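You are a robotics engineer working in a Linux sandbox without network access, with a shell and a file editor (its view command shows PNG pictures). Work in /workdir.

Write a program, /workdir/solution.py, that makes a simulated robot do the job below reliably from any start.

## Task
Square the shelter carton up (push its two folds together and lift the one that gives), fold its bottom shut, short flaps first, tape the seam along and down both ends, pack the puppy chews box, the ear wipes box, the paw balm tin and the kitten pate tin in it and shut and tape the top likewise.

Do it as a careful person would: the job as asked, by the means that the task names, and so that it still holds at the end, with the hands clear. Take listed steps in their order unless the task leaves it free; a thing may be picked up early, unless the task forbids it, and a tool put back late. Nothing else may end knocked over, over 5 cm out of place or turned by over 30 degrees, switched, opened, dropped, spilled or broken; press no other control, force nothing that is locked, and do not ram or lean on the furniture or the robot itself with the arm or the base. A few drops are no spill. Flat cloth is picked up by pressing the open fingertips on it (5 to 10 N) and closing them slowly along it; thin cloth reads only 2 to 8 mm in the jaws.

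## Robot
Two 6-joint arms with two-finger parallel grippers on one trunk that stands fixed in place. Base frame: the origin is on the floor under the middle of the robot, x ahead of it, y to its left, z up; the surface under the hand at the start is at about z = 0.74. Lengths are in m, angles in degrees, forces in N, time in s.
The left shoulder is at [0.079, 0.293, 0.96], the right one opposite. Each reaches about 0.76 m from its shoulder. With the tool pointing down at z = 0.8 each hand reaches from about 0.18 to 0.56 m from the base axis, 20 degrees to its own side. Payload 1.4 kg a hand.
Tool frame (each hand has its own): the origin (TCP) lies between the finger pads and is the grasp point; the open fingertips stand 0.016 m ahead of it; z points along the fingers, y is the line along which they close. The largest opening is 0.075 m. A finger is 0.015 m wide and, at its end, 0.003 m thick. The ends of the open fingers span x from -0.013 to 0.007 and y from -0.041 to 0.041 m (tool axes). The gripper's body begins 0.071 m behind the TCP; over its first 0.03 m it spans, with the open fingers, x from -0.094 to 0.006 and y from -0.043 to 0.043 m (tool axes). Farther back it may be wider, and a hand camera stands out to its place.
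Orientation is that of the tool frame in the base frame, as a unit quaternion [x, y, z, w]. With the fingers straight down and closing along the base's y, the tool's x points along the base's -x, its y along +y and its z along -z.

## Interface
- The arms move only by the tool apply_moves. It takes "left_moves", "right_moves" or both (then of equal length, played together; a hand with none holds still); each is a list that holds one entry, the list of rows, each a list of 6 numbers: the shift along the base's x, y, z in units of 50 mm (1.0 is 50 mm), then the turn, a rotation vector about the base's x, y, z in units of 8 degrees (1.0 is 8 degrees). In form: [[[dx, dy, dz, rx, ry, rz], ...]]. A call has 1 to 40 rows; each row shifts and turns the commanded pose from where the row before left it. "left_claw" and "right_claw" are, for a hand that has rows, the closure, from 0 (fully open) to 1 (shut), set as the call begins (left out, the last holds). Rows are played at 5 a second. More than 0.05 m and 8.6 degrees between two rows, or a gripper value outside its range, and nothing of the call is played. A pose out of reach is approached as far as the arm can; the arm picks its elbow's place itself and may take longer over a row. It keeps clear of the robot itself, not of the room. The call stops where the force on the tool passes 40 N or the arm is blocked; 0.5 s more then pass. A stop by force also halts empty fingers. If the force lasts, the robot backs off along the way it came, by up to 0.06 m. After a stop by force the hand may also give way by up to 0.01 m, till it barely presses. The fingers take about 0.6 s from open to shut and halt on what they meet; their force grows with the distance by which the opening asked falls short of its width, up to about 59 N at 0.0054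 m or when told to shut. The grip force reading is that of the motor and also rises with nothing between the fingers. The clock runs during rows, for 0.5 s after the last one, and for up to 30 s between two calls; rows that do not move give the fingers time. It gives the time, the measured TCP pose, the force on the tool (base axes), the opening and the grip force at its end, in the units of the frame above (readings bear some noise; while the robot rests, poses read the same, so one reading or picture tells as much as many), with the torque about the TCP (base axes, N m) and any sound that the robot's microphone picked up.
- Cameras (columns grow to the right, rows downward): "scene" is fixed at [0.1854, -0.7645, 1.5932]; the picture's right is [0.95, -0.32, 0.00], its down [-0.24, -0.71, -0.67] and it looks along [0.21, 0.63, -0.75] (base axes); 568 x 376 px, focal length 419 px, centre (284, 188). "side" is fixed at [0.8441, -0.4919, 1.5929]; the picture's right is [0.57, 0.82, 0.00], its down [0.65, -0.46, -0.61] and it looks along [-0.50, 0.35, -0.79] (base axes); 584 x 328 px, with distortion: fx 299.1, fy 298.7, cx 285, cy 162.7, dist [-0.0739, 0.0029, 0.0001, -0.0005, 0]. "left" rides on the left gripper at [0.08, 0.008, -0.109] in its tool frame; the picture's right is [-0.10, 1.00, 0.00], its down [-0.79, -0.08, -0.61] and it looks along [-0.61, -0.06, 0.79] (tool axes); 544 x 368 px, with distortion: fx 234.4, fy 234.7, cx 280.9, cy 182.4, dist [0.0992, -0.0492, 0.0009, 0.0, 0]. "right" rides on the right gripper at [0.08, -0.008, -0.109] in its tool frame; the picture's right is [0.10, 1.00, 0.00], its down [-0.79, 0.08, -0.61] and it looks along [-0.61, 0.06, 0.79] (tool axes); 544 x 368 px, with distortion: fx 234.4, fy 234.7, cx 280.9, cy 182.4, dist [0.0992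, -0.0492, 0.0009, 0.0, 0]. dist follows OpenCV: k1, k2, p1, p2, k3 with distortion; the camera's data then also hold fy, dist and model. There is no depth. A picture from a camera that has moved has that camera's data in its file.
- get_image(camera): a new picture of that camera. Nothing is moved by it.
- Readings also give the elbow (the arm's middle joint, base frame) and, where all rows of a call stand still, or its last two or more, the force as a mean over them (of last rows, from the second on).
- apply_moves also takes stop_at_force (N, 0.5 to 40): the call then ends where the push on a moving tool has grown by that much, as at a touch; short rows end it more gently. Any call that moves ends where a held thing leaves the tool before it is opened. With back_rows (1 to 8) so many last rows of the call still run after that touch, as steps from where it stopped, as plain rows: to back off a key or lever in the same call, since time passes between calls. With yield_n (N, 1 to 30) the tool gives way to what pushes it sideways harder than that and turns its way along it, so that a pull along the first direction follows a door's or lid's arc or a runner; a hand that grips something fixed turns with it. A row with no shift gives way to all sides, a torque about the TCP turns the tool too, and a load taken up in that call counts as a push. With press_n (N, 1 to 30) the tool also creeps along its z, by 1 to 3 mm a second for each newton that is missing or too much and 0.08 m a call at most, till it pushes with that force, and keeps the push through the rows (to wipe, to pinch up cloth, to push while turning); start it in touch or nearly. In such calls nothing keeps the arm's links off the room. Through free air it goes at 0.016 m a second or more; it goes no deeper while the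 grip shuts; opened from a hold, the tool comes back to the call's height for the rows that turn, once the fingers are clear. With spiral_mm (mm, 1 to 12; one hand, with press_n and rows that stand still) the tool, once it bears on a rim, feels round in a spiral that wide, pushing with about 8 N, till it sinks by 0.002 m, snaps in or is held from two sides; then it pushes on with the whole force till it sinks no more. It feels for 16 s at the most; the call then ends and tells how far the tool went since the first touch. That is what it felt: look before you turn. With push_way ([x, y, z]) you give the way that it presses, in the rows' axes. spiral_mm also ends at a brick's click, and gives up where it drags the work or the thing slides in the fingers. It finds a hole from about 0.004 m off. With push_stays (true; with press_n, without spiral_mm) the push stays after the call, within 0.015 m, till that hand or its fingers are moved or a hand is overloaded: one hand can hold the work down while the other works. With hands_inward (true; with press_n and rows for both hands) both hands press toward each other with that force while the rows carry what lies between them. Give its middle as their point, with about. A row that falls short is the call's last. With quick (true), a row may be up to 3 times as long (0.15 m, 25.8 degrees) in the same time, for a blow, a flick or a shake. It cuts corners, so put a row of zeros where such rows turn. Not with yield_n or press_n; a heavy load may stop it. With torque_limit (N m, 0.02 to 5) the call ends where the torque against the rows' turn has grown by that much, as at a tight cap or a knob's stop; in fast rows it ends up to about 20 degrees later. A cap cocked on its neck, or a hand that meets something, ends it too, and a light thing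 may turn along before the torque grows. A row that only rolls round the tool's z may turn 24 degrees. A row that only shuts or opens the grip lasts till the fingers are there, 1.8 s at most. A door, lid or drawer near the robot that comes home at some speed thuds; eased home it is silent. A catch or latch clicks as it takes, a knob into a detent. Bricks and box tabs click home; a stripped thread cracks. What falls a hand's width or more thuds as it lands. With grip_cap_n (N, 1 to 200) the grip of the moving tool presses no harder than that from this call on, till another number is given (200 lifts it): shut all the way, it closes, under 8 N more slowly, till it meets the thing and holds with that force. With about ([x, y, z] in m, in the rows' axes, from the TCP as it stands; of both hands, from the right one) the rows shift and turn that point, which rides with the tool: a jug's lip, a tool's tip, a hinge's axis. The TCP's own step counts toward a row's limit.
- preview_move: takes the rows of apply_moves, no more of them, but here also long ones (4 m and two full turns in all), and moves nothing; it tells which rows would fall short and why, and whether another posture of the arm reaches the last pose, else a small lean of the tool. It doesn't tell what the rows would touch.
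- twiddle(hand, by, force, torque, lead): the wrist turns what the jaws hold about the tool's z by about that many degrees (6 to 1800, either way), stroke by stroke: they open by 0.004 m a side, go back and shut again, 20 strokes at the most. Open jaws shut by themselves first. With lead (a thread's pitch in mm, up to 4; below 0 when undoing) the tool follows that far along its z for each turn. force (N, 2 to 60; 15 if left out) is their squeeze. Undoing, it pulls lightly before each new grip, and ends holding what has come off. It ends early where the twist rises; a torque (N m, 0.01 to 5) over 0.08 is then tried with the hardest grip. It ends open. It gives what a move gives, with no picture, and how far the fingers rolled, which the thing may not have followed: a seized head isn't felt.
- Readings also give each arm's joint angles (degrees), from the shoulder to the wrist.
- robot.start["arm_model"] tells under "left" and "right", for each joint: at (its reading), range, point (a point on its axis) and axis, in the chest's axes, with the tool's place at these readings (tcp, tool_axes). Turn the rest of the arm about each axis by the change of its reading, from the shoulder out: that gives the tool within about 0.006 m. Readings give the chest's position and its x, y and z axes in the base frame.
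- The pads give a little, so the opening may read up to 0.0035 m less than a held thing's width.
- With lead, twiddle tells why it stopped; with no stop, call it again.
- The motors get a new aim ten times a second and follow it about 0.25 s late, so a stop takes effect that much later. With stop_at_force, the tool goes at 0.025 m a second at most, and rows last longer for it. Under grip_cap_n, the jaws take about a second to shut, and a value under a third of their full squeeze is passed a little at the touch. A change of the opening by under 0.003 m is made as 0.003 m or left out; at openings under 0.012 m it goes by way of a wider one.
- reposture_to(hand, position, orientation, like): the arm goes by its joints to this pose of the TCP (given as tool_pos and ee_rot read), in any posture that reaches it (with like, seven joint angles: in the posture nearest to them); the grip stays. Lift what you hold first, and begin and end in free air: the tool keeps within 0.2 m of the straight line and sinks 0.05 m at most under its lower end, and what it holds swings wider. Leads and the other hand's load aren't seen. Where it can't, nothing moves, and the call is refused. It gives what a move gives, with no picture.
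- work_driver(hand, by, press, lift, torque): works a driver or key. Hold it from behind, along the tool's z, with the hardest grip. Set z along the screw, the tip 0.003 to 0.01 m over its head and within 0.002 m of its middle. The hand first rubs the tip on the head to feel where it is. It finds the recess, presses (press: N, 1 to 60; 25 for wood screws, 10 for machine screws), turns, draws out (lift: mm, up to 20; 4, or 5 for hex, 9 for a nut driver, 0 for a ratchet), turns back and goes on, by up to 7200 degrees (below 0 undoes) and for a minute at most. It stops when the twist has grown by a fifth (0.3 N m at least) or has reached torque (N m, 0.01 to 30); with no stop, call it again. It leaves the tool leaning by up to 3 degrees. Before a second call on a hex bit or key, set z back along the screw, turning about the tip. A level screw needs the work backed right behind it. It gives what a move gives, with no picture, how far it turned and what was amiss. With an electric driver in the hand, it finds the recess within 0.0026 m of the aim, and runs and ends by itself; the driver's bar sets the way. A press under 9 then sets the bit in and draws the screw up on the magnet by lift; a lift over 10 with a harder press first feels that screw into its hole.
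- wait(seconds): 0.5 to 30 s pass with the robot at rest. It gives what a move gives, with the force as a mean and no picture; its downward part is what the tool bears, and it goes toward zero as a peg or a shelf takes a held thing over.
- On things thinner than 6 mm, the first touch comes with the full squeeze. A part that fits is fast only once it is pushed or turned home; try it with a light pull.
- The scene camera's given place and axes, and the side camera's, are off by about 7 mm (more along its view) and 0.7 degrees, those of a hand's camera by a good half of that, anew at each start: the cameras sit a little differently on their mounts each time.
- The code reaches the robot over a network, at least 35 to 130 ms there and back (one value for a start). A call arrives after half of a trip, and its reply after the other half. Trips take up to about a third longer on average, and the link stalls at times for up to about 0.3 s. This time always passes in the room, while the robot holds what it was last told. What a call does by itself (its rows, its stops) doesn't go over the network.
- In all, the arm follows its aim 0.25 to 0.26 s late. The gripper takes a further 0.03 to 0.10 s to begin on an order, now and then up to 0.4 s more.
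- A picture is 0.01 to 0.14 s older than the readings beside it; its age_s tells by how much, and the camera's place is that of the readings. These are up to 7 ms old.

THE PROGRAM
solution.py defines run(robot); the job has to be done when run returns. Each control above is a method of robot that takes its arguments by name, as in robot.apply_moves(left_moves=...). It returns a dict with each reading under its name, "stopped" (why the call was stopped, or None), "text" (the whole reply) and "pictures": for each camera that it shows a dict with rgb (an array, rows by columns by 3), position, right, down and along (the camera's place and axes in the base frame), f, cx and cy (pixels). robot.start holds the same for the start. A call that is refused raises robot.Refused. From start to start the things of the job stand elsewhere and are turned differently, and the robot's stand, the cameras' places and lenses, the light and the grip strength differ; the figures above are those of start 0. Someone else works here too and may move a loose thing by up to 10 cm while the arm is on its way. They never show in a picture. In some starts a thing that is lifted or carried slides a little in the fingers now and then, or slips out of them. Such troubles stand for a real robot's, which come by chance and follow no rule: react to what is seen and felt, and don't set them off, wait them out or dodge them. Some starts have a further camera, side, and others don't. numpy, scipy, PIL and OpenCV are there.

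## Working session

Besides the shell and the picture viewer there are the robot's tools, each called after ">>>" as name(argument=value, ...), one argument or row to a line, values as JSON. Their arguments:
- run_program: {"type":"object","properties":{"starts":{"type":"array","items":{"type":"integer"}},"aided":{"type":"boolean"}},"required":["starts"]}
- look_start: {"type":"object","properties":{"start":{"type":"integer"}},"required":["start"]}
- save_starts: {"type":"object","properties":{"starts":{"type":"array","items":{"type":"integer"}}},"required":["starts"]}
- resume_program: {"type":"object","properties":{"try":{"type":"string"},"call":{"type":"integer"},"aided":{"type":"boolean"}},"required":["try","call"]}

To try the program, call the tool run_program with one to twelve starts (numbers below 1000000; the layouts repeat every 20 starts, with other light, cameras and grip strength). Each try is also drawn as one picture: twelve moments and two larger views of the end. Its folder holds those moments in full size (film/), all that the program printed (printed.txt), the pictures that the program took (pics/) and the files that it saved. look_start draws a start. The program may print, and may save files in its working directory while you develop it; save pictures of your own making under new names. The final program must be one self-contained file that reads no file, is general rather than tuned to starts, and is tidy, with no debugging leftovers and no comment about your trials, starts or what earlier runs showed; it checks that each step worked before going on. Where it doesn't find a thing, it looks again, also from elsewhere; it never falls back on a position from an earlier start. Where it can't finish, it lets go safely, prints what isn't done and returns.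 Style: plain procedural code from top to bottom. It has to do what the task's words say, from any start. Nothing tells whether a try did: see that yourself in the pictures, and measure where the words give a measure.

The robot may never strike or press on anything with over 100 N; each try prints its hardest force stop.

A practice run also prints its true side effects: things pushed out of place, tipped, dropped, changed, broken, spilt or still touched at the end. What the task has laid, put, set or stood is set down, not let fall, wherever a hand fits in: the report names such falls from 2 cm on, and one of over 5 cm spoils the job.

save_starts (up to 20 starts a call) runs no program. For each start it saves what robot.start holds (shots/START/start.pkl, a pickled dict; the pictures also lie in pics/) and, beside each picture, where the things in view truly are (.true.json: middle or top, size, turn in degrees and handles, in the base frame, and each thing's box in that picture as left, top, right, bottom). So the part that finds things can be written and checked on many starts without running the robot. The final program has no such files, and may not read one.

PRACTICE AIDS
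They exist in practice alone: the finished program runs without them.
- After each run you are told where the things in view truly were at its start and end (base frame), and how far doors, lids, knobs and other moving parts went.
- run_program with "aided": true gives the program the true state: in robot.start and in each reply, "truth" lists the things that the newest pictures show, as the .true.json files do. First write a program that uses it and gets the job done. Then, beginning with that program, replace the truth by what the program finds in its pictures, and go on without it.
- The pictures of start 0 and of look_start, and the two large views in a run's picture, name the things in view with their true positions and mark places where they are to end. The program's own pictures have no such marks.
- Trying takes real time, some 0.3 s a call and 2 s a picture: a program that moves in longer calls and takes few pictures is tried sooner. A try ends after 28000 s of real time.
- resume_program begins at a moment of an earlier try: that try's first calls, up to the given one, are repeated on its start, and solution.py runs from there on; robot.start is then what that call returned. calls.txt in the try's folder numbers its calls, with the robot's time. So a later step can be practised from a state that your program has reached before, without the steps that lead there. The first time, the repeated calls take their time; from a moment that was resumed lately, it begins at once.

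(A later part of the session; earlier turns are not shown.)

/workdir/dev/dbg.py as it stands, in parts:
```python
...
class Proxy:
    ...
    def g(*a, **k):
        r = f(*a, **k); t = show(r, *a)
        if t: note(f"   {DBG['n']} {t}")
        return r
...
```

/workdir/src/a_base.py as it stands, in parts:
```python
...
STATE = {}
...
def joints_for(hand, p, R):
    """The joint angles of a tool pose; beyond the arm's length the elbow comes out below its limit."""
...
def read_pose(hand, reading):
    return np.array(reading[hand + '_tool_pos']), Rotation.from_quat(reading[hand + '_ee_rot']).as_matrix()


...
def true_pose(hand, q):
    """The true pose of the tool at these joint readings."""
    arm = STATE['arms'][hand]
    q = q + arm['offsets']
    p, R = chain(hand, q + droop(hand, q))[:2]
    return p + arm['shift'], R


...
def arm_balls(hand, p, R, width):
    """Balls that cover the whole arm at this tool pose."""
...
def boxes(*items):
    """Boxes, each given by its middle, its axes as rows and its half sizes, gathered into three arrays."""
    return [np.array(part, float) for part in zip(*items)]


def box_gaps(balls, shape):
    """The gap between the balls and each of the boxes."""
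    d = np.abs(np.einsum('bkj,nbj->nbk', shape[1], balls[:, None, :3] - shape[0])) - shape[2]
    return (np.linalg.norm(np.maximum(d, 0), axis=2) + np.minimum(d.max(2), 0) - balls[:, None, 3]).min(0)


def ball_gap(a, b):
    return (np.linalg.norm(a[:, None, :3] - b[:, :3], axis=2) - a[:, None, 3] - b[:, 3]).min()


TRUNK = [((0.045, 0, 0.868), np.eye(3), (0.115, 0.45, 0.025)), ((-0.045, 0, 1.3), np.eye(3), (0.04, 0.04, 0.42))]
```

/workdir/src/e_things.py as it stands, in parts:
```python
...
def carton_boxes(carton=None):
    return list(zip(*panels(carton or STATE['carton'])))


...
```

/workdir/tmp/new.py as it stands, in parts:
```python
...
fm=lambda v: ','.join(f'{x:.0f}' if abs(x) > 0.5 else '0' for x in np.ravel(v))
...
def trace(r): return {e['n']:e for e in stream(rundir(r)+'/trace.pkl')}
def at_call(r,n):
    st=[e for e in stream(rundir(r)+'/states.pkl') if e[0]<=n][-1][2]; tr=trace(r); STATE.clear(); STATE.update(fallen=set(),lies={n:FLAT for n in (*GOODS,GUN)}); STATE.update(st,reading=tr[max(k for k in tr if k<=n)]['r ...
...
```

```bash
cd /workdir && cat src/j_tape.py; grep -n "gun" runs/082_start67/log.txt | cut -c1-200 | grep -v "roll\|gauge" | head -70
```

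```text
# ---------------------------------------------------------------- taping

END = HALF_LENGTH + CARD
TAIL = 0.052
LEADER = np.array([(x, y, z) for x, y in ((0.103, -0.007), (0.131, -0.049)) for z in (0.008, 0.024)])
LEAN = 54
BEYOND = 0.0045  # The roller runs this much nearer to the robot than the readings tell.
READY = END + ROLLER_RADIUS + 0.03, -0.02, -5


def seam_point(carton, right, away, up):
    """A point given from the middle of the shut flaps' outer face."""
    along, across = seam_axes(carton)
    return carton['middle'] + right * along + away * across + (HALF_HEIGHT + CARD / 2 + up) * Z


def gun_at(carton, right, up, lean):
    """The gun's pose with its roller at a point of the seam and its handle leaning to the left.

    Low on the left wall it also cants away from the robot, which keeps the wrist off the trunk."""
    along = seam_axes(carton)[0]
    ahead, back = sin(lean) * along - cos(lean) * Z, cos(lean) * along + sin(lean) * Z
    point = seam_point(carton, right, BEYOND, up)
    cant = np.interp(point[2] - TABLE, (0.055, 0.1), (8, 0)) * (right < 0)
    R = turn(-cant * along) @ np.column_stack([ahead, back, np.cross(ahead, back)])
    return point - R @ ROLLER, R


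def rolling(carton, right, up, lean, leftward=0, down=0):
    return carrying_gun(*gun_at(carton, right, up, lean), -leftward * seam_axes(carton)[0] - down * Z)


def roller_error(right, up):
    """By how much the roller is to the right of a point of the seam, beyond it and above it."""
    p, R = gun_in_hand()
    return np.array([*seam_axes(STATE['carton']), Z]) @ (p + R @ ROLLER - seam_point(STATE['carton'], right, BEYOND, up))


def roll(steps, steadying=None, corrections=2):
    """Takes the roller through steps, making up what the soft arm leaves over in the directions in which the roller is free.

    Where the roller first presses on a face, it feels where that face is. The left hand may push against it meanwhile.
    Tells whether the roller got through; if it is caught or goes astray, it is lifted off."""
    carton, felt, trim = STATE['carton'], STATE['felt'], STATE['trim']
    for right, up, lean, leftward, down in steps:
        pressed = np.array([leftward != 0, False, down > 1])
        for left_over in range(corrections, -1, -1):
            aimed = dict(carton, middle=carton['middle'] + (felt + trim) @ [*seam_axes(carton), Z])
            ways = {'right': [rolling(aimed, right, up, lean, leftward, down)]}
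            move(ways | {'left': [steadying(0.6 * leftward)]} if steadying else ways, step=0.006)
            error = roller_error(right, up) - felt
            if np.abs(error).max() > 0.03:
                lift_gun(0.1)
                return False
            if not left_over or np.abs(error[~pressed]).max() < 0.0045:
                break
            trim[~pressed] = np.clip(trim - 0.8 * np.clip(error, -0.012, 0.012), -0.02, 0.02)[~pressed]
        first = pressed & (felt == 0)
        felt[first] = np.clip(error - 0.0025 * X, -0.008, (0.008, 0, 0.014))[first]
    return True


def gauge_gun():
    """Measures with the left camera, from both sides of the seam, how the gun sits in the fingers.

    The free edge of the tape that runs to the roller tells most about that, so it counts several times."""
    p, R = gun_in_hand()
    pics = [look_from('left', p, around(p, atan(-R[1, 1], -R[0, 1]) + aside, 25, 0.28), claw=0)[0] for aside in (-25, 25)]
    pics = [located(dict(pic, held={hand: EMPTY for hand in SIDE})) for pic in pics]
    for count in (0, 4):
        pose, agree, _ = fit_parts(pics, coloured_parts(GUN) + count * [('amber', LEADER)], p, R, vec(0.006, 0.004, 0.015, 0.1, 3, 1))
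        if agree > 60:
            p, R = pose
    place, axes = tool('right')
    STATE['gun grasp'] = R.T @ (place - p), R.T @ axes


def holding(carton, up, force=0, rightward=0):
    """The left hand with a finger on each long flap, near their left ends."""
    along = seam_axes(carton)[0]
    return touch('left', seam_point(carton, -0.085, 0, up), frame(-Z + tan(35) * along, -along), rightward * along - force * Z)


def hold_flaps():
    carton = STATE['carton']
    travel('left', holding(carton, 0.082), claw=0)
    move({'left': [holding(carton, 0.047), holding(carton, 0.03, 6)]}, step=0.01)
    for up, force, claw in ((0.017, 11, 0.25), (0.005, 13, 0.5), (0.0, 13, 0.6)):
        move({'left': [holding(carton, up, force)]}, step=0.005, claw=claw, grip_cap_n=200)
    STATE['carton'] = with_flaps(carton, 90.0, 90.0)


def last_edge():
    """The roller's steps to the left edge, round it without a load, and down the left wall."""
    r, lean = ROLLER_RADIUS, LEAN
    return [(-0.07, r, lean - 20, 0, 7), (0.008 - END, r, lean - 12, 0, 7), (0.004 - END, r + 0.003, lean - 10, 0, 0),
            (-END - r - 0.008, r + 0.002, lean - 4, 0, 0), (-END - r - 0.008, -0.011, lean, 0, 0),
            (-END - r, -0.011, lean, -7, 0.5), (-END - r, -TAIL, lean, -7, 0.5)]


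def bracing(carton, style, up, force=0, rightward=0):
    """The shut left hand on the far flap, where it steadies the carton while the gun passes."""
    right, away, bearing, tilt, spin = style
    lean = turn(bearing * Z) @ seam_axes(carton)[0]
    return touch('left', seam_point(carton, right, away, up), frame(tan(tilt) * lean - Z, -lean) @ turn(spin * Z),
                 rightward * seam_axes(carton)[0] - force * Z)


def brace_style(carton):
    """The score and style of the best way to steady the carton; the robot keeps a wide gap between its arms."""
    guns = np.vstack([placed(GUN_BALLS, *gun_at(carton, *step[:3])) for step in last_edge()])
    arms = np.vstack([aimed_arm('right', rolling(carton, *step), HANDLE_WIDTH) for step in last_edge()])
    walls = carton_boxes(carton)

    def score(style):
        pose = bracing(carton, style, 0.002)
        reach = min(ease('left', [pose, raised(pose, 0.03)], things=walls), freedom('left', bracing(carton, style, 0.002, 14)))
        if reach < 0:
            return reach - 9
        apart = ball_gap(aimed_arm('left', bracing(carton, style, 0.002, 14)), arms)
        return min(reach, ball_gap(arm_balls('left', *pose, 0.0), guns) / 0.022, (apart - 0.048) / 0.015, 3.5 + np.dot(style, (5, -10, 0, -0.025, 0)))

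    styles = itertools.product((-0.06, -0.03, 0.0), (0.048, 0.059), range(-78, 1, 10), (45, 52, 59, 66, 72), range(-90, 31, 20))
    return max((score(style), style) for style in styles)


def taping_ease(carton):
    """How well both hands can tape a carton that stands like this, clear of the boards behind it."""
    STATE['gun grasp'] = hand_on_gun(0 * Z, np.eye(3), 1)
    score = min(*(freedom('right', rolling(carton, *step), HANDLE_WIDTH) for step in [READY] + last_edge()),
                0.5 + box_gaps(placed(GUN_BALLS, *gun_at(carton, *READY)), boxes(*STATE['room'][1:])).min() / 0.02)
    return min(score, brace_style(carton)[0] / 1.1) if score > 0 else score


def tape_right_half():
    """Tapes up the right wall and on to the middle of the seam, while the left hand holds the flaps shut."""
    hold_flaps()
    carton, r = STATE['carton'], ROLLER_RADIUS
    STATE.update(felt=np.zeros(3), trim=np.zeros(3))
    through = roll([(END + r + 0.012, -TAIL, -5, 0, 0), (END + r, -TAIL, -5, 7, 0), (END + r, -0.01, -5, 7, 0), (END + r + 0.003, -0.008, -5, 0, 0),
                    (END + r, r + 0.01, -5, 0, 0), (END - 0.01, r + 0.012, -5, 0, 0), (END - 0.01, r, -5, 0, 7), (0.05, r, 0, 0, 7), (0.0, r, 5, 0, 7)],
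                   functools.partial(holding, carton, 0, 13))
    p, R = tool('left')
    move({'left': [(p + 0.003 * Z, R), (p + 0.02 * Z, R)]}, step=0.005)
    move({'left': [(p + 0.06 * Z - 0.08 * seam_axes(carton)[0], R)]})
    rest('left')
    return through


def tape_left_half():
    """Tapes the rest of the seam and down the left wall, while the left hand steadies the carton."""
    carton, beside = STATE['carton'], -END - ROLLER_RADIUS
    STATE['felt'][0] = 0
    if not roll(last_edge()[:1]):
        return
    brace = functools.partial(bracing, carton, brace_style(carton)[1])
    travel('left', brace(0.03), claw=1)
    move({'left': [brace(0.002), brace(0.002, 14)]}, step=0.008)
    steadying = functools.partial(brace, 0.002, 14)
    through = roll(last_edge()[1:3], steadying, corrections=0) and roll(last_edge()[3:] + [(beside - 0.012, -TAIL, LEAN, 0, 0)], steadying)
    move({'left': [brace(0.002), brace(0.04)]}, step=0.01)
    rest('left')
    if through:
        move({'right': [rolling(carton, beside - 0.03, 0.06, LEAN), rolling(carton, -END, 0.09, 20)]}, step=0.025)


def lay_tape():
    take_gun(1)
    lift_gun(0.06)
    travel('right', rolling(STATE['carton'], *READY))
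    check_carton()
    gauge_gun()
    if tape_right_half():
        tape_left_half()
    travel('right', carrying_gun(*raised(STATE['gun park'], 0.07)))
    lay_gun(*STATE['gun park'])


def bare_spots(carton):
    """How many points of the seam, and of the end walls below it, look like the card beside them."""
    along, wall = seam_axes(carton)[0], seam_point(carton, END, 0, -0.03)
    eyes = [eye for eye in around(wall, heading(carton) - 105, 40, 0.24) if unit(eye - wall) @ along > 0.42]
    pics, count = STATE['last look'] + look_from('right', wall, eyes, claw=0), 0
    spots = [(right, 0, Z) for right in np.linspace(-0.095, 0.095, 15)]
    spots += [(side * END, -down, side * along) for side in (1, -1) for down in (0.012, 0.022, 0.032, 0.042)]
    for right, up, normal in spots:
        points = np.array([seam_point(carton, right, away, up) for away in (-0.012, 0.012, -0.045, 0.045)])
        contrasts = [abs(sample(pic[channel], project(pic, points)).ravel() @ [0.5, 0.5, -0.5, -0.5]) for pic in pics for channel in ('warm', 'light')
                     if unit(pic['eye'][0] - points[0]) @ normal > 0.3 and visible(pic, points).all()]
        count += max(contrasts, default=1) < 0.075
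    return count


def tape_seam():
    for _ in range(3):
        stand_at(*STATE['taping stand'])
        lay_tape()
        carton = look_at_carton(STATE['carton'], with_flaps(STATE['carton'], long=50.0))
        shut = carton[upper_end(carton)][:2].min() > 75
        if shut and bare_spots(carton) < 2:
            return
    if not shut:
        raise Failed('the tape does not hold the flaps')
    print(f'The tape holds the {upper_end(carton)} shut, but part of the seam still looks bare.')
24:## spot gun 0.92 err -1,0 a-0
32:## 1 lay the tape gun ready @45 t90
34:## spot gun 0.74 err 0,-6 a1
36:49 take_gun |r 499,-511,756 F-1,1,1
37:50 take_gun |r 499,-511,756 F0,0,1 w22
38:51 take_gun |r 499,-511,768 F1,0,-4
39:52 lay_gun |r 483,-643,770 F2,-2,-4 | C 508,-213,746 y-7 p0 r-0 s2 b0,0,0,0 t0,0,0,0
40:53 lay_gun |r 482,-642,756 F-2,0,0
42:55 lay_gun |r 481,-641,834 F-1,0,0
147:## 8 turn the seam toward the gun @174 t331
167:## spot gun 0.78 err -4,-5 a-0
169:198 take_gun |r 479,-646,757 F1,0,1
170:199 take_gun |r 479,-644,756 F-1,1,0 w22
171:200 take_gun |r 479,-645,770 F0,0,-5
172:201 lift_gun |r 479,-647,829 F0,0,-4
254:246 lay_gun |r 483,-641,782 F-1,1,-3
255:247 lay_gun |r 480,-643,763 F0,-1,-3
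257:249 lay_gun |r 483,-641,844 F2,-3,-1
455:## 18 turn the seam toward the gun @446 t928
485:## spot gun 0.76 err -3,-5 a0
487:470 take_gun |r 483,-652,757 F-2,0,0
488:471 take_gun |r 483,-650,757 F1,-1,1 w22
489:472 take_gun |r 484,-651,769 F-1,2,-4
490:473 lift_gun |r 484,-653,828 F1,0,-5
564:516 lay_gun |r 490,-646,787 F-1,-1,-5
565:517 lay_gun |r 484,-648,765 F-1,0,-4
567:519 lay_gun |r 489,-645,849 F-1,2,-1
572:## 20 put the tape gun back @526 t1114
574:## spot gun 0.80 err -2,-5 a-0
576:##    *530 take_gun tape moved 19,-20,0
577:530 take_gun |r 489,-652,756 F-1,0,0
578:531 take_gun |r 490,-653,756 F0,-1,0 w0
579:532 take_gun |r 490,-655,757 F-1,1,0 w75
580:533 take_gun |r 458,-625,787 F1,-1,0
582:## spot gun 0.76 err -2,-8 a-0
592:542 take_gun |r 441,-599,748 F2,-2,2
593:##    !542 take_gun stopped: stopped in row 3 (right hand): the force on the tool passed i
594:543 take_gun |r 438,-597,750 F-3,3,9 w74
595:544 take_gun |r 458,-623,763 F2,-2,0
598:## spot gun 0.75 err -3,-4 a-0
601:550 take_gun |r 454,-609,747 F1,-3,7
602:##    !550 take_gun stopped: stopped in row 3 (right hand): the force on the tool passed i
603:551 take_gun |r 452,-607,748 F-6,5,8 w74
604:552 take_gun |r 459,-618,770 F2,-1,-1
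607:## spot gun 0.74 err -3,-4 a-0
610:558 take_gun |r 454,-607,748 F0,-1,5
611:##    !558 take_gun stopped: stopped in row 3 (right hand): the force on the tool passed i
612:559 take_gun |r 454,-607,749 F-5,5,8 w74
613:560 take_gun |r 458,-616,768 F0,-1,-1
614:## FAIL @560 Failed('the tape gun could not be taken') take_gun:1439<put_gun_back:1486<attempt:2153
```

```bash
cd /workdir && cat src/g_goods.py; cat tmp/lab.py; cat tmp/all.sh
```

```text
# ---------------------------------------------------------------- handling the goods

# Where each good goes: to the right of the carton's middle, and away from the robot.
SLOTS = {'puppy chews box': (-0.05, 0.037), 'ear wipes box': (0.039, 0.04),
         'paw balm tin': (-0.04, -0.025), 'kitten pate tin': (0.03, -0.02)}
GRIPS = {'box': 15, 'tin': 25}
TILTS, LEANS = (0, 10, -10, 20, -20, 30, -30, -42), (0, 8, -8, 15, -15)


def raised(pose, height):
    return pose[0] + height * Z, pose[1]


def drawn_back(pose, distance):
    """The pose moved up between the fingers."""
    closing = pose[1][:, 1]
    return pose[0] + distance * unit(Z - closing[2] * closing), pose[1]


def withdrawn(hand, distance):
    """The hand's pose drawn back by this distance, or by as much of it as the arm can."""
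    poses = [drawn_back(tool(hand), share * distance) for share in (1, 0.7, 0.4, 0.2, 0)]
    return next((pose for pose in poses if freedom(hand, pose) > 0), poses[-1])


def hand_on_good(name, place, yaw, tilt, lean=0):
    """The tool's pose on a good: the fingers close along yaw near its top, tilted about that line and leaning along it."""
    half = half_sizes(name)
    R = turn(yaw * Z) @ turn(lean * Y) @ turn(tilt * X) @ frame(-Z, Y)
    return place + (half[2] - 0.011 - 0.4 * half[0] * abs(sin(lean))) * Z - FINGER * R[:, 2], R


def grasp_ease(hand, name, pose):
    """How well a hand can come down to this pose round a good, with room for its open fingers."""
    width, others = 2 * half_sizes(name)[0] + 0.018, things_about(name) + carton_boxes()
    score = ease(hand, [pose, drawn_back(pose, 0.05)], width, others)
    return score if score < 0 else min(score, box_gaps(arm_balls(hand, *pose, width), boxes(*others)).min() / 0.008 + 0.5)


def grasps(hand, name, place, R, tilts, leans=(0,)):
    """The ways to take a good that lies at this pose, the best first: score, hand, yaw, tilt and lean of each."""
    yaws = atan(R[1, 0], R[0, 0]) + np.arange(0, 360, 20 if is_round(name) else 180)
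    return sorted(((min(grasp_ease(hand, name, hand_on_good(name, place, yaw, tilt, lean)), 2 - abs(tilt - tilts[0]) / 50 - abs(lean) / 25),
                    hand, yaw, tilt, lean) for yaw, tilt, lean in itertools.product(yaws, tilts, leans)), reverse=True)


def good_balls(name, place, yaw):
    half = half_sizes(name)
    corners = np.column_stack([block(half - 0.013) * (0.7 if is_round(name) else 1), np.full(8, 0.013)])
    return placed(np.vstack([corners, corners * [1, 0, 1, 1]]), place, turn(yaw * Z))


def pick(name, hand, *style):
    """Takes a good from the table, if a last look shows it still in its place; tells whether the hand has it."""
    place, width = STATE['things'][name][0], 2 * half_sizes(name)[0]
    rest(OTHER[hand])
    travel(hand, drawn_back(hand_on_good(name, place, *style), 0.055), claw=claw_for(width + 0.018))
    if not spot(photograph(hand), name, place, 0.15) or np.linalg.norm(STATE['things'][name][0] - place) > 0.016:
        return False
    place = (place + STATE['things'][name][0]) / 2
    pose = hand_on_good(name, place, *style)
    if move({hand: [drawn_back(pose, 0.03), pose]}, step=0.016) and np.linalg.norm(tool(hand)[0] - pose[0]) < 0.008:
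        grip(hand, 1, pause=6, grip_cap_n=GRIPS[name.split()[-1]])
        if holds(hand, width) and opening(hand) < width + 0.005 + 0.02 * abs(sin(style[2])):
            take_up(hand, name, width, good_balls(name, place, style[0]))
            move({hand: [drawn_back(pose, 0.045)]}, step=0.016)
            return True
    grip(hand, claw_for(width + 0.018))
    move({hand: [drawn_back(pose, 0.055)]})
    return False


def free_places(name, near, yaws, zones, within=0.35):
    """Places on the table, the nearest first, each with a yaw at which a good is clear of the other things and of the zones."""
    cells = GRID[::4, ::4][on_work_strip(GRID[::4, ::4], 0.035)]
    shape = boxes(*things_about(name), *carton_boxes(), *STATE['room'][1:], CLUTTER, *zones)
    for cell in sorted(cells[np.linalg.norm(cells - near[:2], axis=1) < within], key=lambda cell: np.linalg.norm(cell - near[:2])):
        place = vec(*cell, TABLE + half_sizes(name)[2])
        yield from ((place, yaw) for yaw in yaws if box_gaps(good_balls(name, place, yaw), shape).min() > 0.015)


def drag_good(name):
    """Drags a good under the shut fingertips to where a hand can take it well; tells whether there was a way to try."""
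    (start, R), others = STATE['things'][name], things_about(name) + carton_boxes()
    yaw, shape = atan(R[1, 0], R[0, 0]), boxes(*others, *STATE['room'][1:])

    def way(place, hand, *style):
        axes, pull = hand_on_good(name, place, *style)[1], 2 * unit(place - start) - 5 * Z
        return [touch(hand, point + (half_sizes(name)[2] + up) * Z, axes, force) for point, up, force in
                ((start, 0.04, 0 * Z), (start, 0.002, 0 * Z), (start, 0, -5 * Z), (place, 0, pull), (place, 0.002, 0 * Z), (place, 0.04, 0 * Z))]

    for place, _ in free_places(name, start, [yaw], (), 0.12):
        passed = np.vstack([good_balls(name, point, yaw) for point in np.linspace(start, place, 5)[1:]])
        if (np.linalg.norm(place - start) > 0.025 and box_gaps(passed, shape).min() > 0.003
                and any(grasps(hand, name, place, R, TILTS)[0][0] > 1 for hand in SIDE)):
            score, hand, *style = max((min(ease(style[0], way(place, *style), things=others), 2 - abs(style[2]) / 40), *style)
                                      for style in itertools.product(SIDE, range(0, 360, 30), TILTS))
            if score > 0.3:
                rest(OTHER[hand])
                travel(hand, way(place, hand, *style)[0], claw=1)
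                move({hand: way(place, hand, *style)[1:]}, step=0.01)
                STATE['things'][name] = place, R
                look_at(name)
                return True
    return False


def setting_down(name, place, yaw, tip, *style):
    """The tool's pose that sets a good down; one that stands on edge is tipped that far, so that it settles on its face."""
    half, R = half_sizes(name), turn(yaw * Z)
    (p, axes), swing = hand_on_good(name, 0 * Z, yaw, *style), turn(tip * R[:, 1])
    middle = place + R @ [-half[2] * sin(tip), 0, half[2] * (cos(tip) - 1) + half[0] * abs(sin(tip))]
    return middle + swing @ p, swing @ axes


def shift_good(name, near, zones=(), suits=lambda place, R: True):
    """Tries once to lay a good flat at a free place near a point, one that suits; tells whether there was a way to try."""
    options = sorted(grasp for hand in SIDE for grasp in grasps(hand, name, *STATE['things'][name], TILTS, LEANS))
    options = {(hand, tilt): (score, hand, yaw, tilt, lean) for score, hand, yaw, tilt, lean in options if score > 0.2}
    if not options:
        return drag_good(name)
    plans = ((grasp, place, yaw, tip) for grasp in sorted(options.values(), reverse=True)
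             for place, yaw in free_places(name, near, grasp[2] + vec(*sorted(range(-150, 181, 30), key=abs)), zones)
             for tip in ([0] if STATE['lies'][name] == FLAT else (45, -45))
             if grasp_ease(grasp[1], name, setting_down(name, place, yaw, tip, *grasp[3:])) >= 0.9 and suits(place, turn(yaw * Z)))
    plan = next(plans, None)
    if plan is None:
        return False
    (_, hand, *style), place, yaw, tip = plan
    picked = pick(name, hand, *style)
    if picked:
        pose = setting_down(name, place, yaw, tip, *style[1:])
        travel(hand, raised(pose, 0.045))
        move({hand: [raised(pose, 0.002)]}, step=0.015)
        release(0.01)
        STATE['things'][name], STATE['lies'][name] = (vec(*place[:2], TABLE + GOODS[name][1][2]), turn(yaw * Z)), FLAT
        move({hand: [drawn_back(pose, 0.06)]})
    if tip or not picked:
        look_at(name)
    return True


def way_in(name):
    """The score, tilt and poses with which the right hand can best lower a good to its slot between the upright flaps.

    It comes in upright over the seam and leans out to the slot on the way down."""
    carton, half, (right, away) = STATE['carton'], half_sizes(name), SLOTS[name]
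    along, across = seam_axes(carton)
    place = carton['middle'] + right * along + (CARD + half[2] + 0.009 - HALF_HEIGHT) * Z
    walls, ways = boxes(*carton_boxes()), []
    skews = (0, -8, 8, -16, 16) if is_round(name) else (0, -6, 6)
    for side, skew, tilt, lean in itertools.product((0, 180), skews, range(-18, 25, 6), range(-20, 21, 5)):
        way = [hand_on_good(name, place + share * away * across + height * Z, heading(carton) + side + skew, tilt, share * lean - (1 - share) * 8 * cos(side))
               for height, share in ((0.18, 0), (0.1, 0.5), (0.04, 1), (0, 1))]
        score = ease('right', way[::3], 0.06)
        if score > 0:
            balls = np.vstack([arm_balls('right', *pose, 2 * half[0] + 0.004) for pose in way[1:]])
            score = min(score, 0.5 + box_gaps(balls, walls).min() / 0.02)
        ways.append((score, tilt, way))
    return max(ways, key=lambda way: way[0])


def in_carton(name):
    """Whether a good shows on the carton's floor, from where the right hand is or from two other places."""
    carton, (colour, half) = STATE['carton'], GOODS[name]
    inside = (np.abs((GRID - carton['middle'][:2]) @ np.array(seam_axes(carton))[:, :2].T) < (HALF_LENGTH, HALF_WIDTH)).all(2)
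    others = (look_from('right', carton['middle'], around(carton['middle'], bearing, 75, 0.36)) for bearing in (-90, 180))
    return any(top_view(pics, 2 * (CARD + half[2]), colour)[0][inside].sum() * CELL ** 2 > 0.0005
               for pics in itertools.chain([photograph('right')], others))


def find_again(name, below):
    """Finds a thing that has left the hand above this point; a good that has landed in the carton stays there."""
    STATE['things'][name] = vec(*below[:2], TABLE + 0.02), np.eye(3)
    STATE['fallen'] |= {name} - {GUN}
    distance = np.linalg.norm((below - STATE['carton']['middle'])[:2])
    if distance < 0.25:
        look_at_carton()
    if distance < 0.13 and name in GOODS and upper_end(STATE['carton']) == 'top' and in_carton(name):
        del STATE['things'][name]
    else:
        look_at(name)


def lower_in(name, way):
    """Sets the good in the right hand down on the carton's floor and looks whether it is there."""
    travel('right', way[0])
    if move({'right': way[1:-1]}, step=0.02):
        move({'right': way[-1:]}, step=0.01)
    if np.linalg.norm(tool('right')[0] - way[-1][0]) > 0.03:
        move({'right': [pose for pose in way[::-1] if pose[0][2] > tool('right')[0][2]]})
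        raise Displaced('the way into the carton is blocked')
    release(0.008)
    move({'right': way[-2::-1]})
    if name not in STATE['fallen'] and not in_carton(name):
        find_again(name, way[-1][0])


def bring_within_reach(name, tilts, need):
    """Moves a good to where the right hand can take it, or else moves another good out of the way of that."""
    handy = STATE['bench'] + [-0.065, 0.21, 0]
    if not shift_good(name, handy, suits=lambda p, R: grasps('right', name, p, R, tilts)[0][0] > need + 0.5):
        zones = [(handy, np.eye(3), (0.07, 0.11, 0.1)), (STATE['things'][name][0], np.eye(3), (0.09, 0.09, 0.1))]
        gaps = {other: box_gaps(np.r_[p, 0.04][None], boxes(*zones)).min() for other, (p, _) in STATE['things'].items() if other not in (name, GUN)}
        any(shift_good(other, STATE['things'][other][0], zones) for other in sorted(gaps, key=gaps.get) if gaps[other] < 0)


def pack(name):
    """Puts a good into the carton with the right hand; if need be it is first brought within that hand's reach.

    The longer that takes, the more awkward a hold will do."""
    if name not in STATE['things']:
        return
    look_at(name)
    for tries in range(14):
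        if STATE['lies'][name] != FLAT and tries < 4 and shift_good(name, STATE['things'][name][0]):
            continue
        score, tilt, way = way_in(name)
        if score < 0.1:
            raise NoPosture('the hand does not fit into the carton')
        tilts = tilt - math.copysign(6, tilt) * vec(0, 1, -1, 2, -2, 3, -3, 4)[:4 + max(0, tries - 2)]
        need = np.interp(tries, (2, 8), (0.7, 0.1))
        score, *grasp = grasps('right', name, *STATE['things'][name], tilts, LEANS[:1 + tries // 3 * 2])[0]
        if score < need:
            bring_within_reach(name, tilts, need)
            continue
        check_carton(0.007)
        if pick(name, *grasp):
            lower_in(name, way)
        if name not in STATE['things']:
            return
        look_at(name)
    raise Failed(f'the {name} could not be packed')
__name__='lab'; exec(open('/workdir/tmp/mock.py').read())
setup(13)
def stage(x,y,yaw,k,depth=None,short=None,long=None):
    """carton after k quarter tips"""
    edge=vec(x-(depth or np.interp(x,[.38,.42],[.2,.115])),y,TABLE); STATE.update(edge=edge,inward=X,things={},room=furniture(edge,np.eye(3)))
    c=dict(middle=vec(x,y,1),axes=turn(yaw*Z)@turn(90*k*Y)@turn(-90*Z),shear=90. if k else 78.,bottom=np.full(4,90.*(k>1)),top=np.zeros(4))
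    STATE['carton']=grounded(with_flaps(c,long,short)); return STATE['carton']
def why(hand,poses,width=0.,things=()):
    o=[]
    for i,(p,R) in enumerate(poses):
        q=motor_angles(hand,p,R); m=np.minimum(q-Q_LOW,Q_HIGH-q); o.append((m.min()/8,f'#{i} j{m.argmin()+1}={q[m.argmin()]:.0f}'))
        b=arm_balls(hand,p,R,width); stem=b[np.linalg.norm(b[:,:3]-p,axis=1)>.05]
        for bs,sh,sc,nm in ((arm_balls(hand,*chain(hand,q)[:2],width)+[0,0,0,.014],boxes(*TRUNK),.012,'trunk'),(stem,boxes(*STATE['room'],*things),.008,'box')):
            g=np.array([box_gaps(e[None],sh) for e in bs]); k,j=np.unravel_index(g.argmin(),g.shape); o.append((g.min()/sc,f'#{i} {nm}{j} {g.min()*1000:.0f}mm ball {fm(1000*R.T@(bs[k,:3]-p))}'))
    return ' | '.join(f'{a:.1f} {b}' for a,b in sorted(o)[:3])
def until(l,k,fail=False):
    """mock state before step k (cached); with fail, run step k until it fails and return the frames"""
    f=f'/tmp/st_{l}_{k}.pkl'; m=setup(l)
    if os.path.exists(f) and not os.environ.get('FRESH'):
        st,m.c,m.r=pickle.load(open(f,'rb')); STATE.update(st)
    else:
        for name,g in job()[:k]: g()
        pickle.dump(({a:b for a,b in STATE.items() if a!='robot'},m.c,m.r),open(f,'wb'))
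    if fail:
        try: job()[k][1]()
        except Failed as e: print('failed:',e); return {fr.f_code.co_name:fr.f_locals for fr,_ in traceback.walk_tb(e.__traceback__)}
def plan_view(extra=()):
    im=np.full((300,600,3),255,np.uint8); px=lambda P: np.column_stack([(0.45-P[:,1])*500,(0.65-P[:,0])*500]).astype(np.int32)
    for bs,col in (([STATE['room'][0],TRUNK[0],CLUTTER],(200,200,200)),(STATE['room'][2:],(0,0,0)),(carton_boxes(),(0,100,180)),(things_about(),(200,0,0)),(extra,(0,0,255))):
        for m,A,h in bs: cv2.polylines(im,[cv2.convexHull(px(block(np.array(h))@A+m))],True,col,1)
    e=STATE['edge']+.37*STATE['inward']; lf=np.cross(Z,STATE['inward']); cv2.polylines(im,[px(np.array([e-lf,e+lf]))],False,(0,0,0)); return im
export OMP_NUM_THREADS=1 OPENBLAS_NUM_THREADS=1; cd /workdir; python3 tmp/mock.py ${1:-0 1 2 3 4 5 6 7 8 9} > tmp/o0 2>&1 & python3 tmp/mock.py ${2:-10 11 12 13 14 15 16 17 18 19} > tmp/o1 2>&1; wait; cat tmp/o0 tmp/o1
```

```bash
cd /workdir && grep -n -B8 -A4 '!321' runs/082_start55/log.txt | cut -c1-220; cat tmp/mock.py
```

```text
319-315 travel |l 513,167,810 F-1,0,-1 w63
320-## spot wipes 0.99 err -1,-1 a-1
321-317 pick |l 515,165,756 F0,0,0
322-318 pick |l 515,165,755 F1,0,0 w44
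323-319 pick |l 513,165,799 F0,0,-1
324-   319 pick wipes left 324,10,0 True
325-320 travel |l 299,41,801 F1,-1,0
326-321 shift_good |l 299,41,764 F0,0,0
327:##    !321 shift_good stopped: stopped in row 3 (left hand): the force on the tool passed it
328-322 release |l 299,41,764 F0,0,0 w54
329-323 shift_good |l 302,41,813 F0,0,0
330-325 travel |l 252,570,1052 F0,-1,-1 | C 413,-165,792 y0 p90 r-0 s90 b90,90,90,90 t1,1,0,0
331-326 travel |l 251,570,1052 F1,0,0
"""kinematic run of the whole job without perception: python3 tmp/mock.py layouts..."""
exec(open('/workdir/tmp/new.py').read())
import traceback
LAY=pickle.load(open('/workdir/tmp/lay.pkl','rb'))
class Mock:
    class Refused(Exception): pass
    def __init__(s,start): s.start=start; s.r={k:v for k,v in start.items() if k!='pictures'}; s.r['stopped']=None; s.c={h:read_pose(h,start) for h in SIDE}; s.n=0
    def apply_moves(s,**k):
        for h in SIDE:
            if h+'_moves' in k:
                p,R=s.c[h]; rows=k[h+'_moves'][0]; assert 1<=len(rows)<=40
                for row in rows:
                    assert np.linalg.norm(row[:3])<=1.0001 and np.linalg.norm(row[3:])<=1.07,row
                    p=p+np.array(row[:3])*.05; R=turn(np.array(row[3:])*8)@R
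                s.c[h]=p,R; s.r[h+'_tool_pos']=list(p); s.r[h+'_ee_rot']=list(Rotation.from_matrix(R).as_quat())
                tp=true_pose(h,joints_for(h,p,R))[0]; e=next((v for a,v in UNL[::-1] if np.linalg.norm(a-tp)<.0004),None)
                if e: p,R=chain(h,motor_angles(h,*e))[:2]; s.r[h+'_tool_pos']=list(p); s.r[h+'_ee_rot']=list(Rotation.from_matrix(R).as_quat())
                if h+'_claw' in k:
                    w=(1-k[h+'_claw'])*.075
                    for n,(c,A) in STATE['things'].items():
                        if np.linalg.norm((c+A@HANDLE if n==GUN else c)-true_pose(h,joints_for(h,p,R))[0])<.025: w=max(w,.022 if n==GUN else 2*half_sizes(n)[0])
                    s.r[h+'_gripper_width']=w; s.r[h+'_grip_force']=10
        s.n+=1; s.r['clock']+=.7+.2*len(rows); return dict(s.r)
UNL=[]; loaded0=loaded
def loaded(h,p,R,F):
    o=loaded0(h,p,R,F); UNL.append((o[0],(p,R))); del UNL[:-80]; return o
def photograph(*n): STATE['np']=STATE.get('np',0)+len(n); return []
def table_beside(*a): return .13
def spot(*a,**k): return 1.0
def in_carton(*a): return True
def visible(*a): return np.zeros(1)
def card_covered(p,c): return 0
def located(p): return p
def fit_parts(pics,n,p,R,s): return (p,R),99,1
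look_from0=look_from
def look_from(*a,**k): look_from0(*a,**k); return [dict(eye=(Z,))]
def fit_carton(pics,g): fit_carton.k=getattr(fit_carton,'k',0)+1; return g,1-fit_carton.k*1e-5
def TUBES(l):
    c={tuple(t['centre']) for f in glob.glob(f'/workdir/shots/{l}/pics/*.true.json') for t in json.load(open(f))['things'] if t['name']=='treat tube'}
    if not c: return []
    c=vec(*min(c)); i=LAY[l]['into']; return [c+k*.11*i-.012*(k>1)*np.cross(Z,i) for k in range(3)]
def survey():
    e=LAY[L]; STATE['carton']=dict(middle=e['c'],axes=turn(e['yaw']*Z),shear=2.,bottom=np.zeros(4),top=np.zeros(4)); i=e['into']; A=np.array([i,np.cross(Z,i),Z])
    edge=vec(*e['c'][:2],TABLE); edge=edge+(e['edge']-edge@i)*i; STATE.update(edge=edge,inward=i,room=furniture(edge,A))
    for n,t in e['items'].items(): STATE['things'][n]=vec(*t['centre']),turn(t['yaw']*Z)
    R=turn(e['gy']*Z); STATE['things'][GUN]=vec(*e['hub'],TABLE+GUN_HEIGHT)-R@ROLL,R
    STATE['room']+=[(vec(*c[:2],TABLE+.043),np.eye(3),(.026,.033,.043)) for c in TUBES(L)]
    for h in SIDE: grip(h,1); rest(h)
OUT=[]
def spy(name,show):
    f=globals()[name]
    def g(*a,**k):
        r=f(*a,**k); t=show(r,*a)
        if t: OUT.append(t)
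        return r
    globals()[name]=g
if os.path.exists('/workdir/tmp/spies.py'): exec(open('/workdir/tmp/spies.py').read())
def setup(l):
    global L; L=l%20; STATE.clear(); OUT.clear(); m=Mock(load_start(L)); begin(m)
    if l>=20:
        d=np.random.default_rng(l)
        for h in SIDE:
            q=joints_for(h,*read_pose(h,m.r)); STATE['arms'][h]['offsets']=np.clip(d.normal(0,1,6),-1.8,1.8)*[.25,.3,.25,1.5,1.5,2.6]+[0,.5,0,-1.5,0,0]; STATE['arms'][h]['shift']=chain(h,q)[0]-true_pose(h,q)[0]
    return m
if __name__=='__main__':
  for l in map(int,sys.argv[1:]):
    m=setup(l); t0=time.time()
    for k,(name,f) in enumerate(job()):
        try: f()
        except Failed as e: OUT.append(f'FAIL {k} {name}: {e} @'+'<'.join(f'{x.name}:{x.lineno}' for x in traceback.extract_tb(e.__traceback__)[-1:0:-1] if x.name!='g')); break
    print(l,f"x{STATE['bench'][0]*100:.0f}",*OUT,flush=True)
```

```bash
cd /workdir && cat > tmp/a.py <<'E'
exec(open('tmp/new.py').read())
tr=trace('082_55')
print(tr[321].keys())
print(tr[321]['r']['text'][:900])
at_call('082_55',321)
for n in (319,320,321,322):
    e=tr[n]; r=e['r']; q=joints_for('left',*read_pose('left',r)); p,R=true_pose('left',q)
    print(n,fm(q),fm(p*1000),fm(R[:,2]*100),fm(R[:,0]*100),r['left_contact_force'],r['left_gripper_width'])
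    b=arm_balls('left',p,R,0.044)
    print(' trunk',fm(box_gaps(b,boxes(*TRUNK))*1000),'carton',fm(box_gaps(b,boxes(*carton_boxes())).min()*1000),'other',fm(1000*ball_gap(b,arm_balls('right',*true_pose('right',joints_for('right',*read_pose('right',r))),0.0))))
    print({k:v for k,v in e.items() if k not in('r','n')} if n==321 else '')
print({k:fm(v[0]*1000) for k,v in STATE['things'].items()})
E
python3 tmp/a.py | cut -c1-1500; sed -n 300,319p runs/082_start55/log.txt | cut -c1-200
```

```text
dict_keys(['n', 'k', 'r'])
296 shift_good |l 301,82,765 F1,-1,0
297 release |l 300,82,765 F0,-1,0 w65
298 shift_good |l 299,83,822 F1,1,-1
300 travel |l 249,575,1052 F0,0,1
301 travel |r 303,78,817 F0,0,0 w73 | C 412,-166,792 y1 p90 r0 s90 b90,90,90,90 t1,1,0,0
## spot chews 0.68 err -3,1 a-1
303 pick |r 303,79,760 F-1,0,1 | C 412,-166,792 y1 p90 r-0 s90 b90,90,90,90 t1,1,0,0
304 pick |r 303,80,759 F0,0,1 w54
305 pick |r 302,80,801 F0,0,-1 | C 412,-166,792 y1 p90 r0 s90 b90,90,90,90 t1,1,0,0
   305 pick chews right 51,18,0 True
306 travel |r 412,-120,951 F1,1,-1 | C 412,-166,792 y1 p90 r-0 s90 b90,90,90,90 t1,1,0,0
307 lower_in |r 449,-119,809 F1,0,0 | C 412,-166,792 y1 p90 r0 s90 b90,90,90,90 t1,1,0,0
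308 lower_in |r 450,-116,772 F-3,-1,4 | C 414,-165,792 y0 p90 r0 s90 b90,90,90,90 t1,1,0,0
309 release |r 450,-116,772 F0,0,-1 w63 | C 413,-165,792 y0 p90 r0 s90 b90,90,90,90 t1,1,0,0
310 lower_in |r 413,-117,950 F0,0,-1 | C 413,-165,792 y0 p90 r-0 s90 b90,90,90,90 t1,1,0,0
## 13 pack the ear wipes box @311 t625
312 travel |r 241,-576,1054 F0,0,-1
313 travel |l 491,204,876 F-2,0,0 w75 | C 413,-165,792 y0 p90 r0 s90 b90,90,90,90 t1,1,0,0
## spot wipes 0.95 err -3,1 a-1
315 travel |l 513,167,810 F-1,0,-1 w63Traceback (most recent call last):
  File "/workdir/tmp/a.py", line 4, in <module>
    print(tr[321]['r']['text'][:900])
          ~~~~~~~~~~~~^^^^^^^^
KeyError: 'text'
```

```bash
cd /workdir && sed -i "s/print(tr\[321\]\['r'\]\['text'\]\[:900\])/print({k:v for k,v in tr[321]['r'].items() if 'right' not in k and 'chest' not in k})/" tmp/a.py && python3 tmp/a.py | cut -c1-1200
```

```text
dict_keys(['n', 'k', 'r'])
{'stopped': 'stopped in row 3 (left hand): the force on the tool passed its limit at 40 N (the readings are from after the stop); the commanded pose is now the measured one', 'clock': 655.6, 'left_tool_pos': [0.3004, 0.0354, 0.7835], 'left_ee_rot': [0.889, 0.447, 0.087, -0.041], 'left_contact_force': [0.4, 0.2, 0.3], 'left_ft_torque': [0.04, 0.05, 0.0], 'left_gripper_width': 0.0437, 'left_grip_force': 12.1, 'left_joint angles': [59.0, 38.4, 0.0, 103.1, 42.4, 100.3, -67.3], 'left_elbow': [0.1549, 0.1419, 1.1671], "left joints allow a turn about the tool's z of": [50.0, -190.0], 'stops so far': '1, the hardest at 40 N', 'stopped in row 3 (left hand)': 'the force on the tool passed its limit at 40 N (the readings are from after the stop); the commanded pose is now the measured one', 'truth': [{'name': 'shelter carton', 'centre': [0.49, -0.164, 0.792], 'size':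 [0.22, 0.101, 0.004], 'yaw': -90.0, 'tilt': 90, 'foot_top_z': [0.742, 0.843]}, {'name': 'puppy chews box', 'centre': [0.457, -0.11, 0.764], 'size': [0.055, 0.085, 0.034], 'yaw': 176.0, 'tilt': 0, 'foot_top_z': [0.747, 0.781]}, {'name': 'shelter carton inside', 'top': [0.414, -0.164, 0.748], 'size': [0.208, 0.138], 'yaw': -90.0}, 
319 26,48,76,54,101,-101 512,163,815 10,14,-99 58,80,17 [0.4, 0.1, -0.6] 0.0437
 trunk 61,222 carton 108 other 466

320 59,34,101,49,100,-67 297,38,817 10,14,-99 58,79,17 [0.8, -0.9, -0.2] 0.0437
 trunk 40,147 carton 30 other 251

321 59,38,103,42,100,-67 297,39,780 10,14,-99 58,80,17 [0.4, 0.2, 0.3] 0.0437
 trunk 42,146 carton 9 other 258
{'k': {'left_moves': [[[0.002365525166836043, -0.00393863602307092, -0.28824512184034407, -1.9505289898440032e-05, -1.938640642295643e-05, -4.468903417767549e-07], [0.002365525166836043, -0.00393863602307092, -0.28824512184034407, -1.9505289898440032e-05, -1.938640642295643e-05, -4.468903417767549e-07], [0.002365525166836043, -0.00393863602307092, -0.28824512184034407, -1.9505289898440032e-05, -1.938640642295643e-05, -4.468903417767549e-07]]]}}
322 59,38,103,42,100,-67 297,39,780 10,14,-99 58,80,17 [0.2, -0.5, -0.3] 0.0544
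 trunk 42,146 carton 9 other 258

{'paw balm tin': '495,62,755', 'kitten pate tin': '380,20,757', 'tape gun': '398,-613,769'}
```

```bash
cd /workdir && cat > tmp/a.py <<'E'
exec(open('tmp/new.py').read())
tr=trace('082_55')
at_call('082_55',321)
for n in (318,319,320,321,322,323):
    r=tr[n]['r']; q=joints_for('left',*read_pose('left',r)); p,R=true_pose('left',q)
    b=arm_balls('left',p,R,0.044); g=np.array([box_gaps(e[None],boxes(*carton_boxes())) for e in b]); k,j=np.unravel_index(g.argmin(),g.shape)
    print(n,fm(p*1000),[(t['name'][:9],t['centre'],t.get('foot_top_z'),t.get('tilt')) for t in r['truth'] if 'wipes' in t['name'] or 'pate' in t['name']], fm(1000*R.T@(b[k,:3]-p)), fm(1000*b[k]),j,fm(1000*g.min()))
E
python3 tmp/a.py | cut -c1-1500; grep -h "force on the tool" runs/0[67][0-9]_*/log.txt runs/08*/log.txt | awk '{print $3}' | sort | uniq -c
```

```text
318 513,163,771 [('ear wipes', [0.514, 0.164, 0.753], [0.74, 0.766], 0), ('kitten pa', [0.382, 0.022, 0.757], [0.74, 0.774], 0)] -31,67,-166 533,75,929,36 2 104
319 512,163,815 [('ear wipes', [0.512, 0.165, 0.796], [0.783, 0.809], 0), ('kitten pa', [0.382, 0.022, 0.757], [0.74, 0.774], 0)] -79,28,-86 480,72,886,18 8 108
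320 297,38,817 [('ear wipes', [0.299, 0.041, 0.79], [0.777, 0.803], 0), ('kitten pa', [0.382, 0.022, 0.757], [0.74, 0.774], 0)] -70,63,-166 291,-77,969,36 5 30
321 297,39,780 [('ear wipes', [0.299, 0.041, 0.753], [0.74, 0.766], 0), ('kitten pa', [0.382, 0.022, 0.757], [0.74, 0.774], 0)] -70,63,-166 291,-77,931,36 5 9
322 297,39,780 [('ear wipes', [0.299, 0.041, 0.753], [0.74, 0.766], 0), ('kitten pa', [0.382, 0.022, 0.757], [0.74, 0.774], 0)] -70,63,-166 291,-78,931,36 5 9
323 300,39,829 [('ear wipes', [0.299, 0.041, 0.753], [0.74, 0.766], 0), ('kitten pa', [0.382, 0.022, 0.757], [0.74, 0.774], 0)] -70,63,-166 292,-77,981,36 5 38
      1 hold_flaps
      5 push_long_flaps
      6 push_short_flaps
      1 shift_good
      4 take_gun
      1 travel
```

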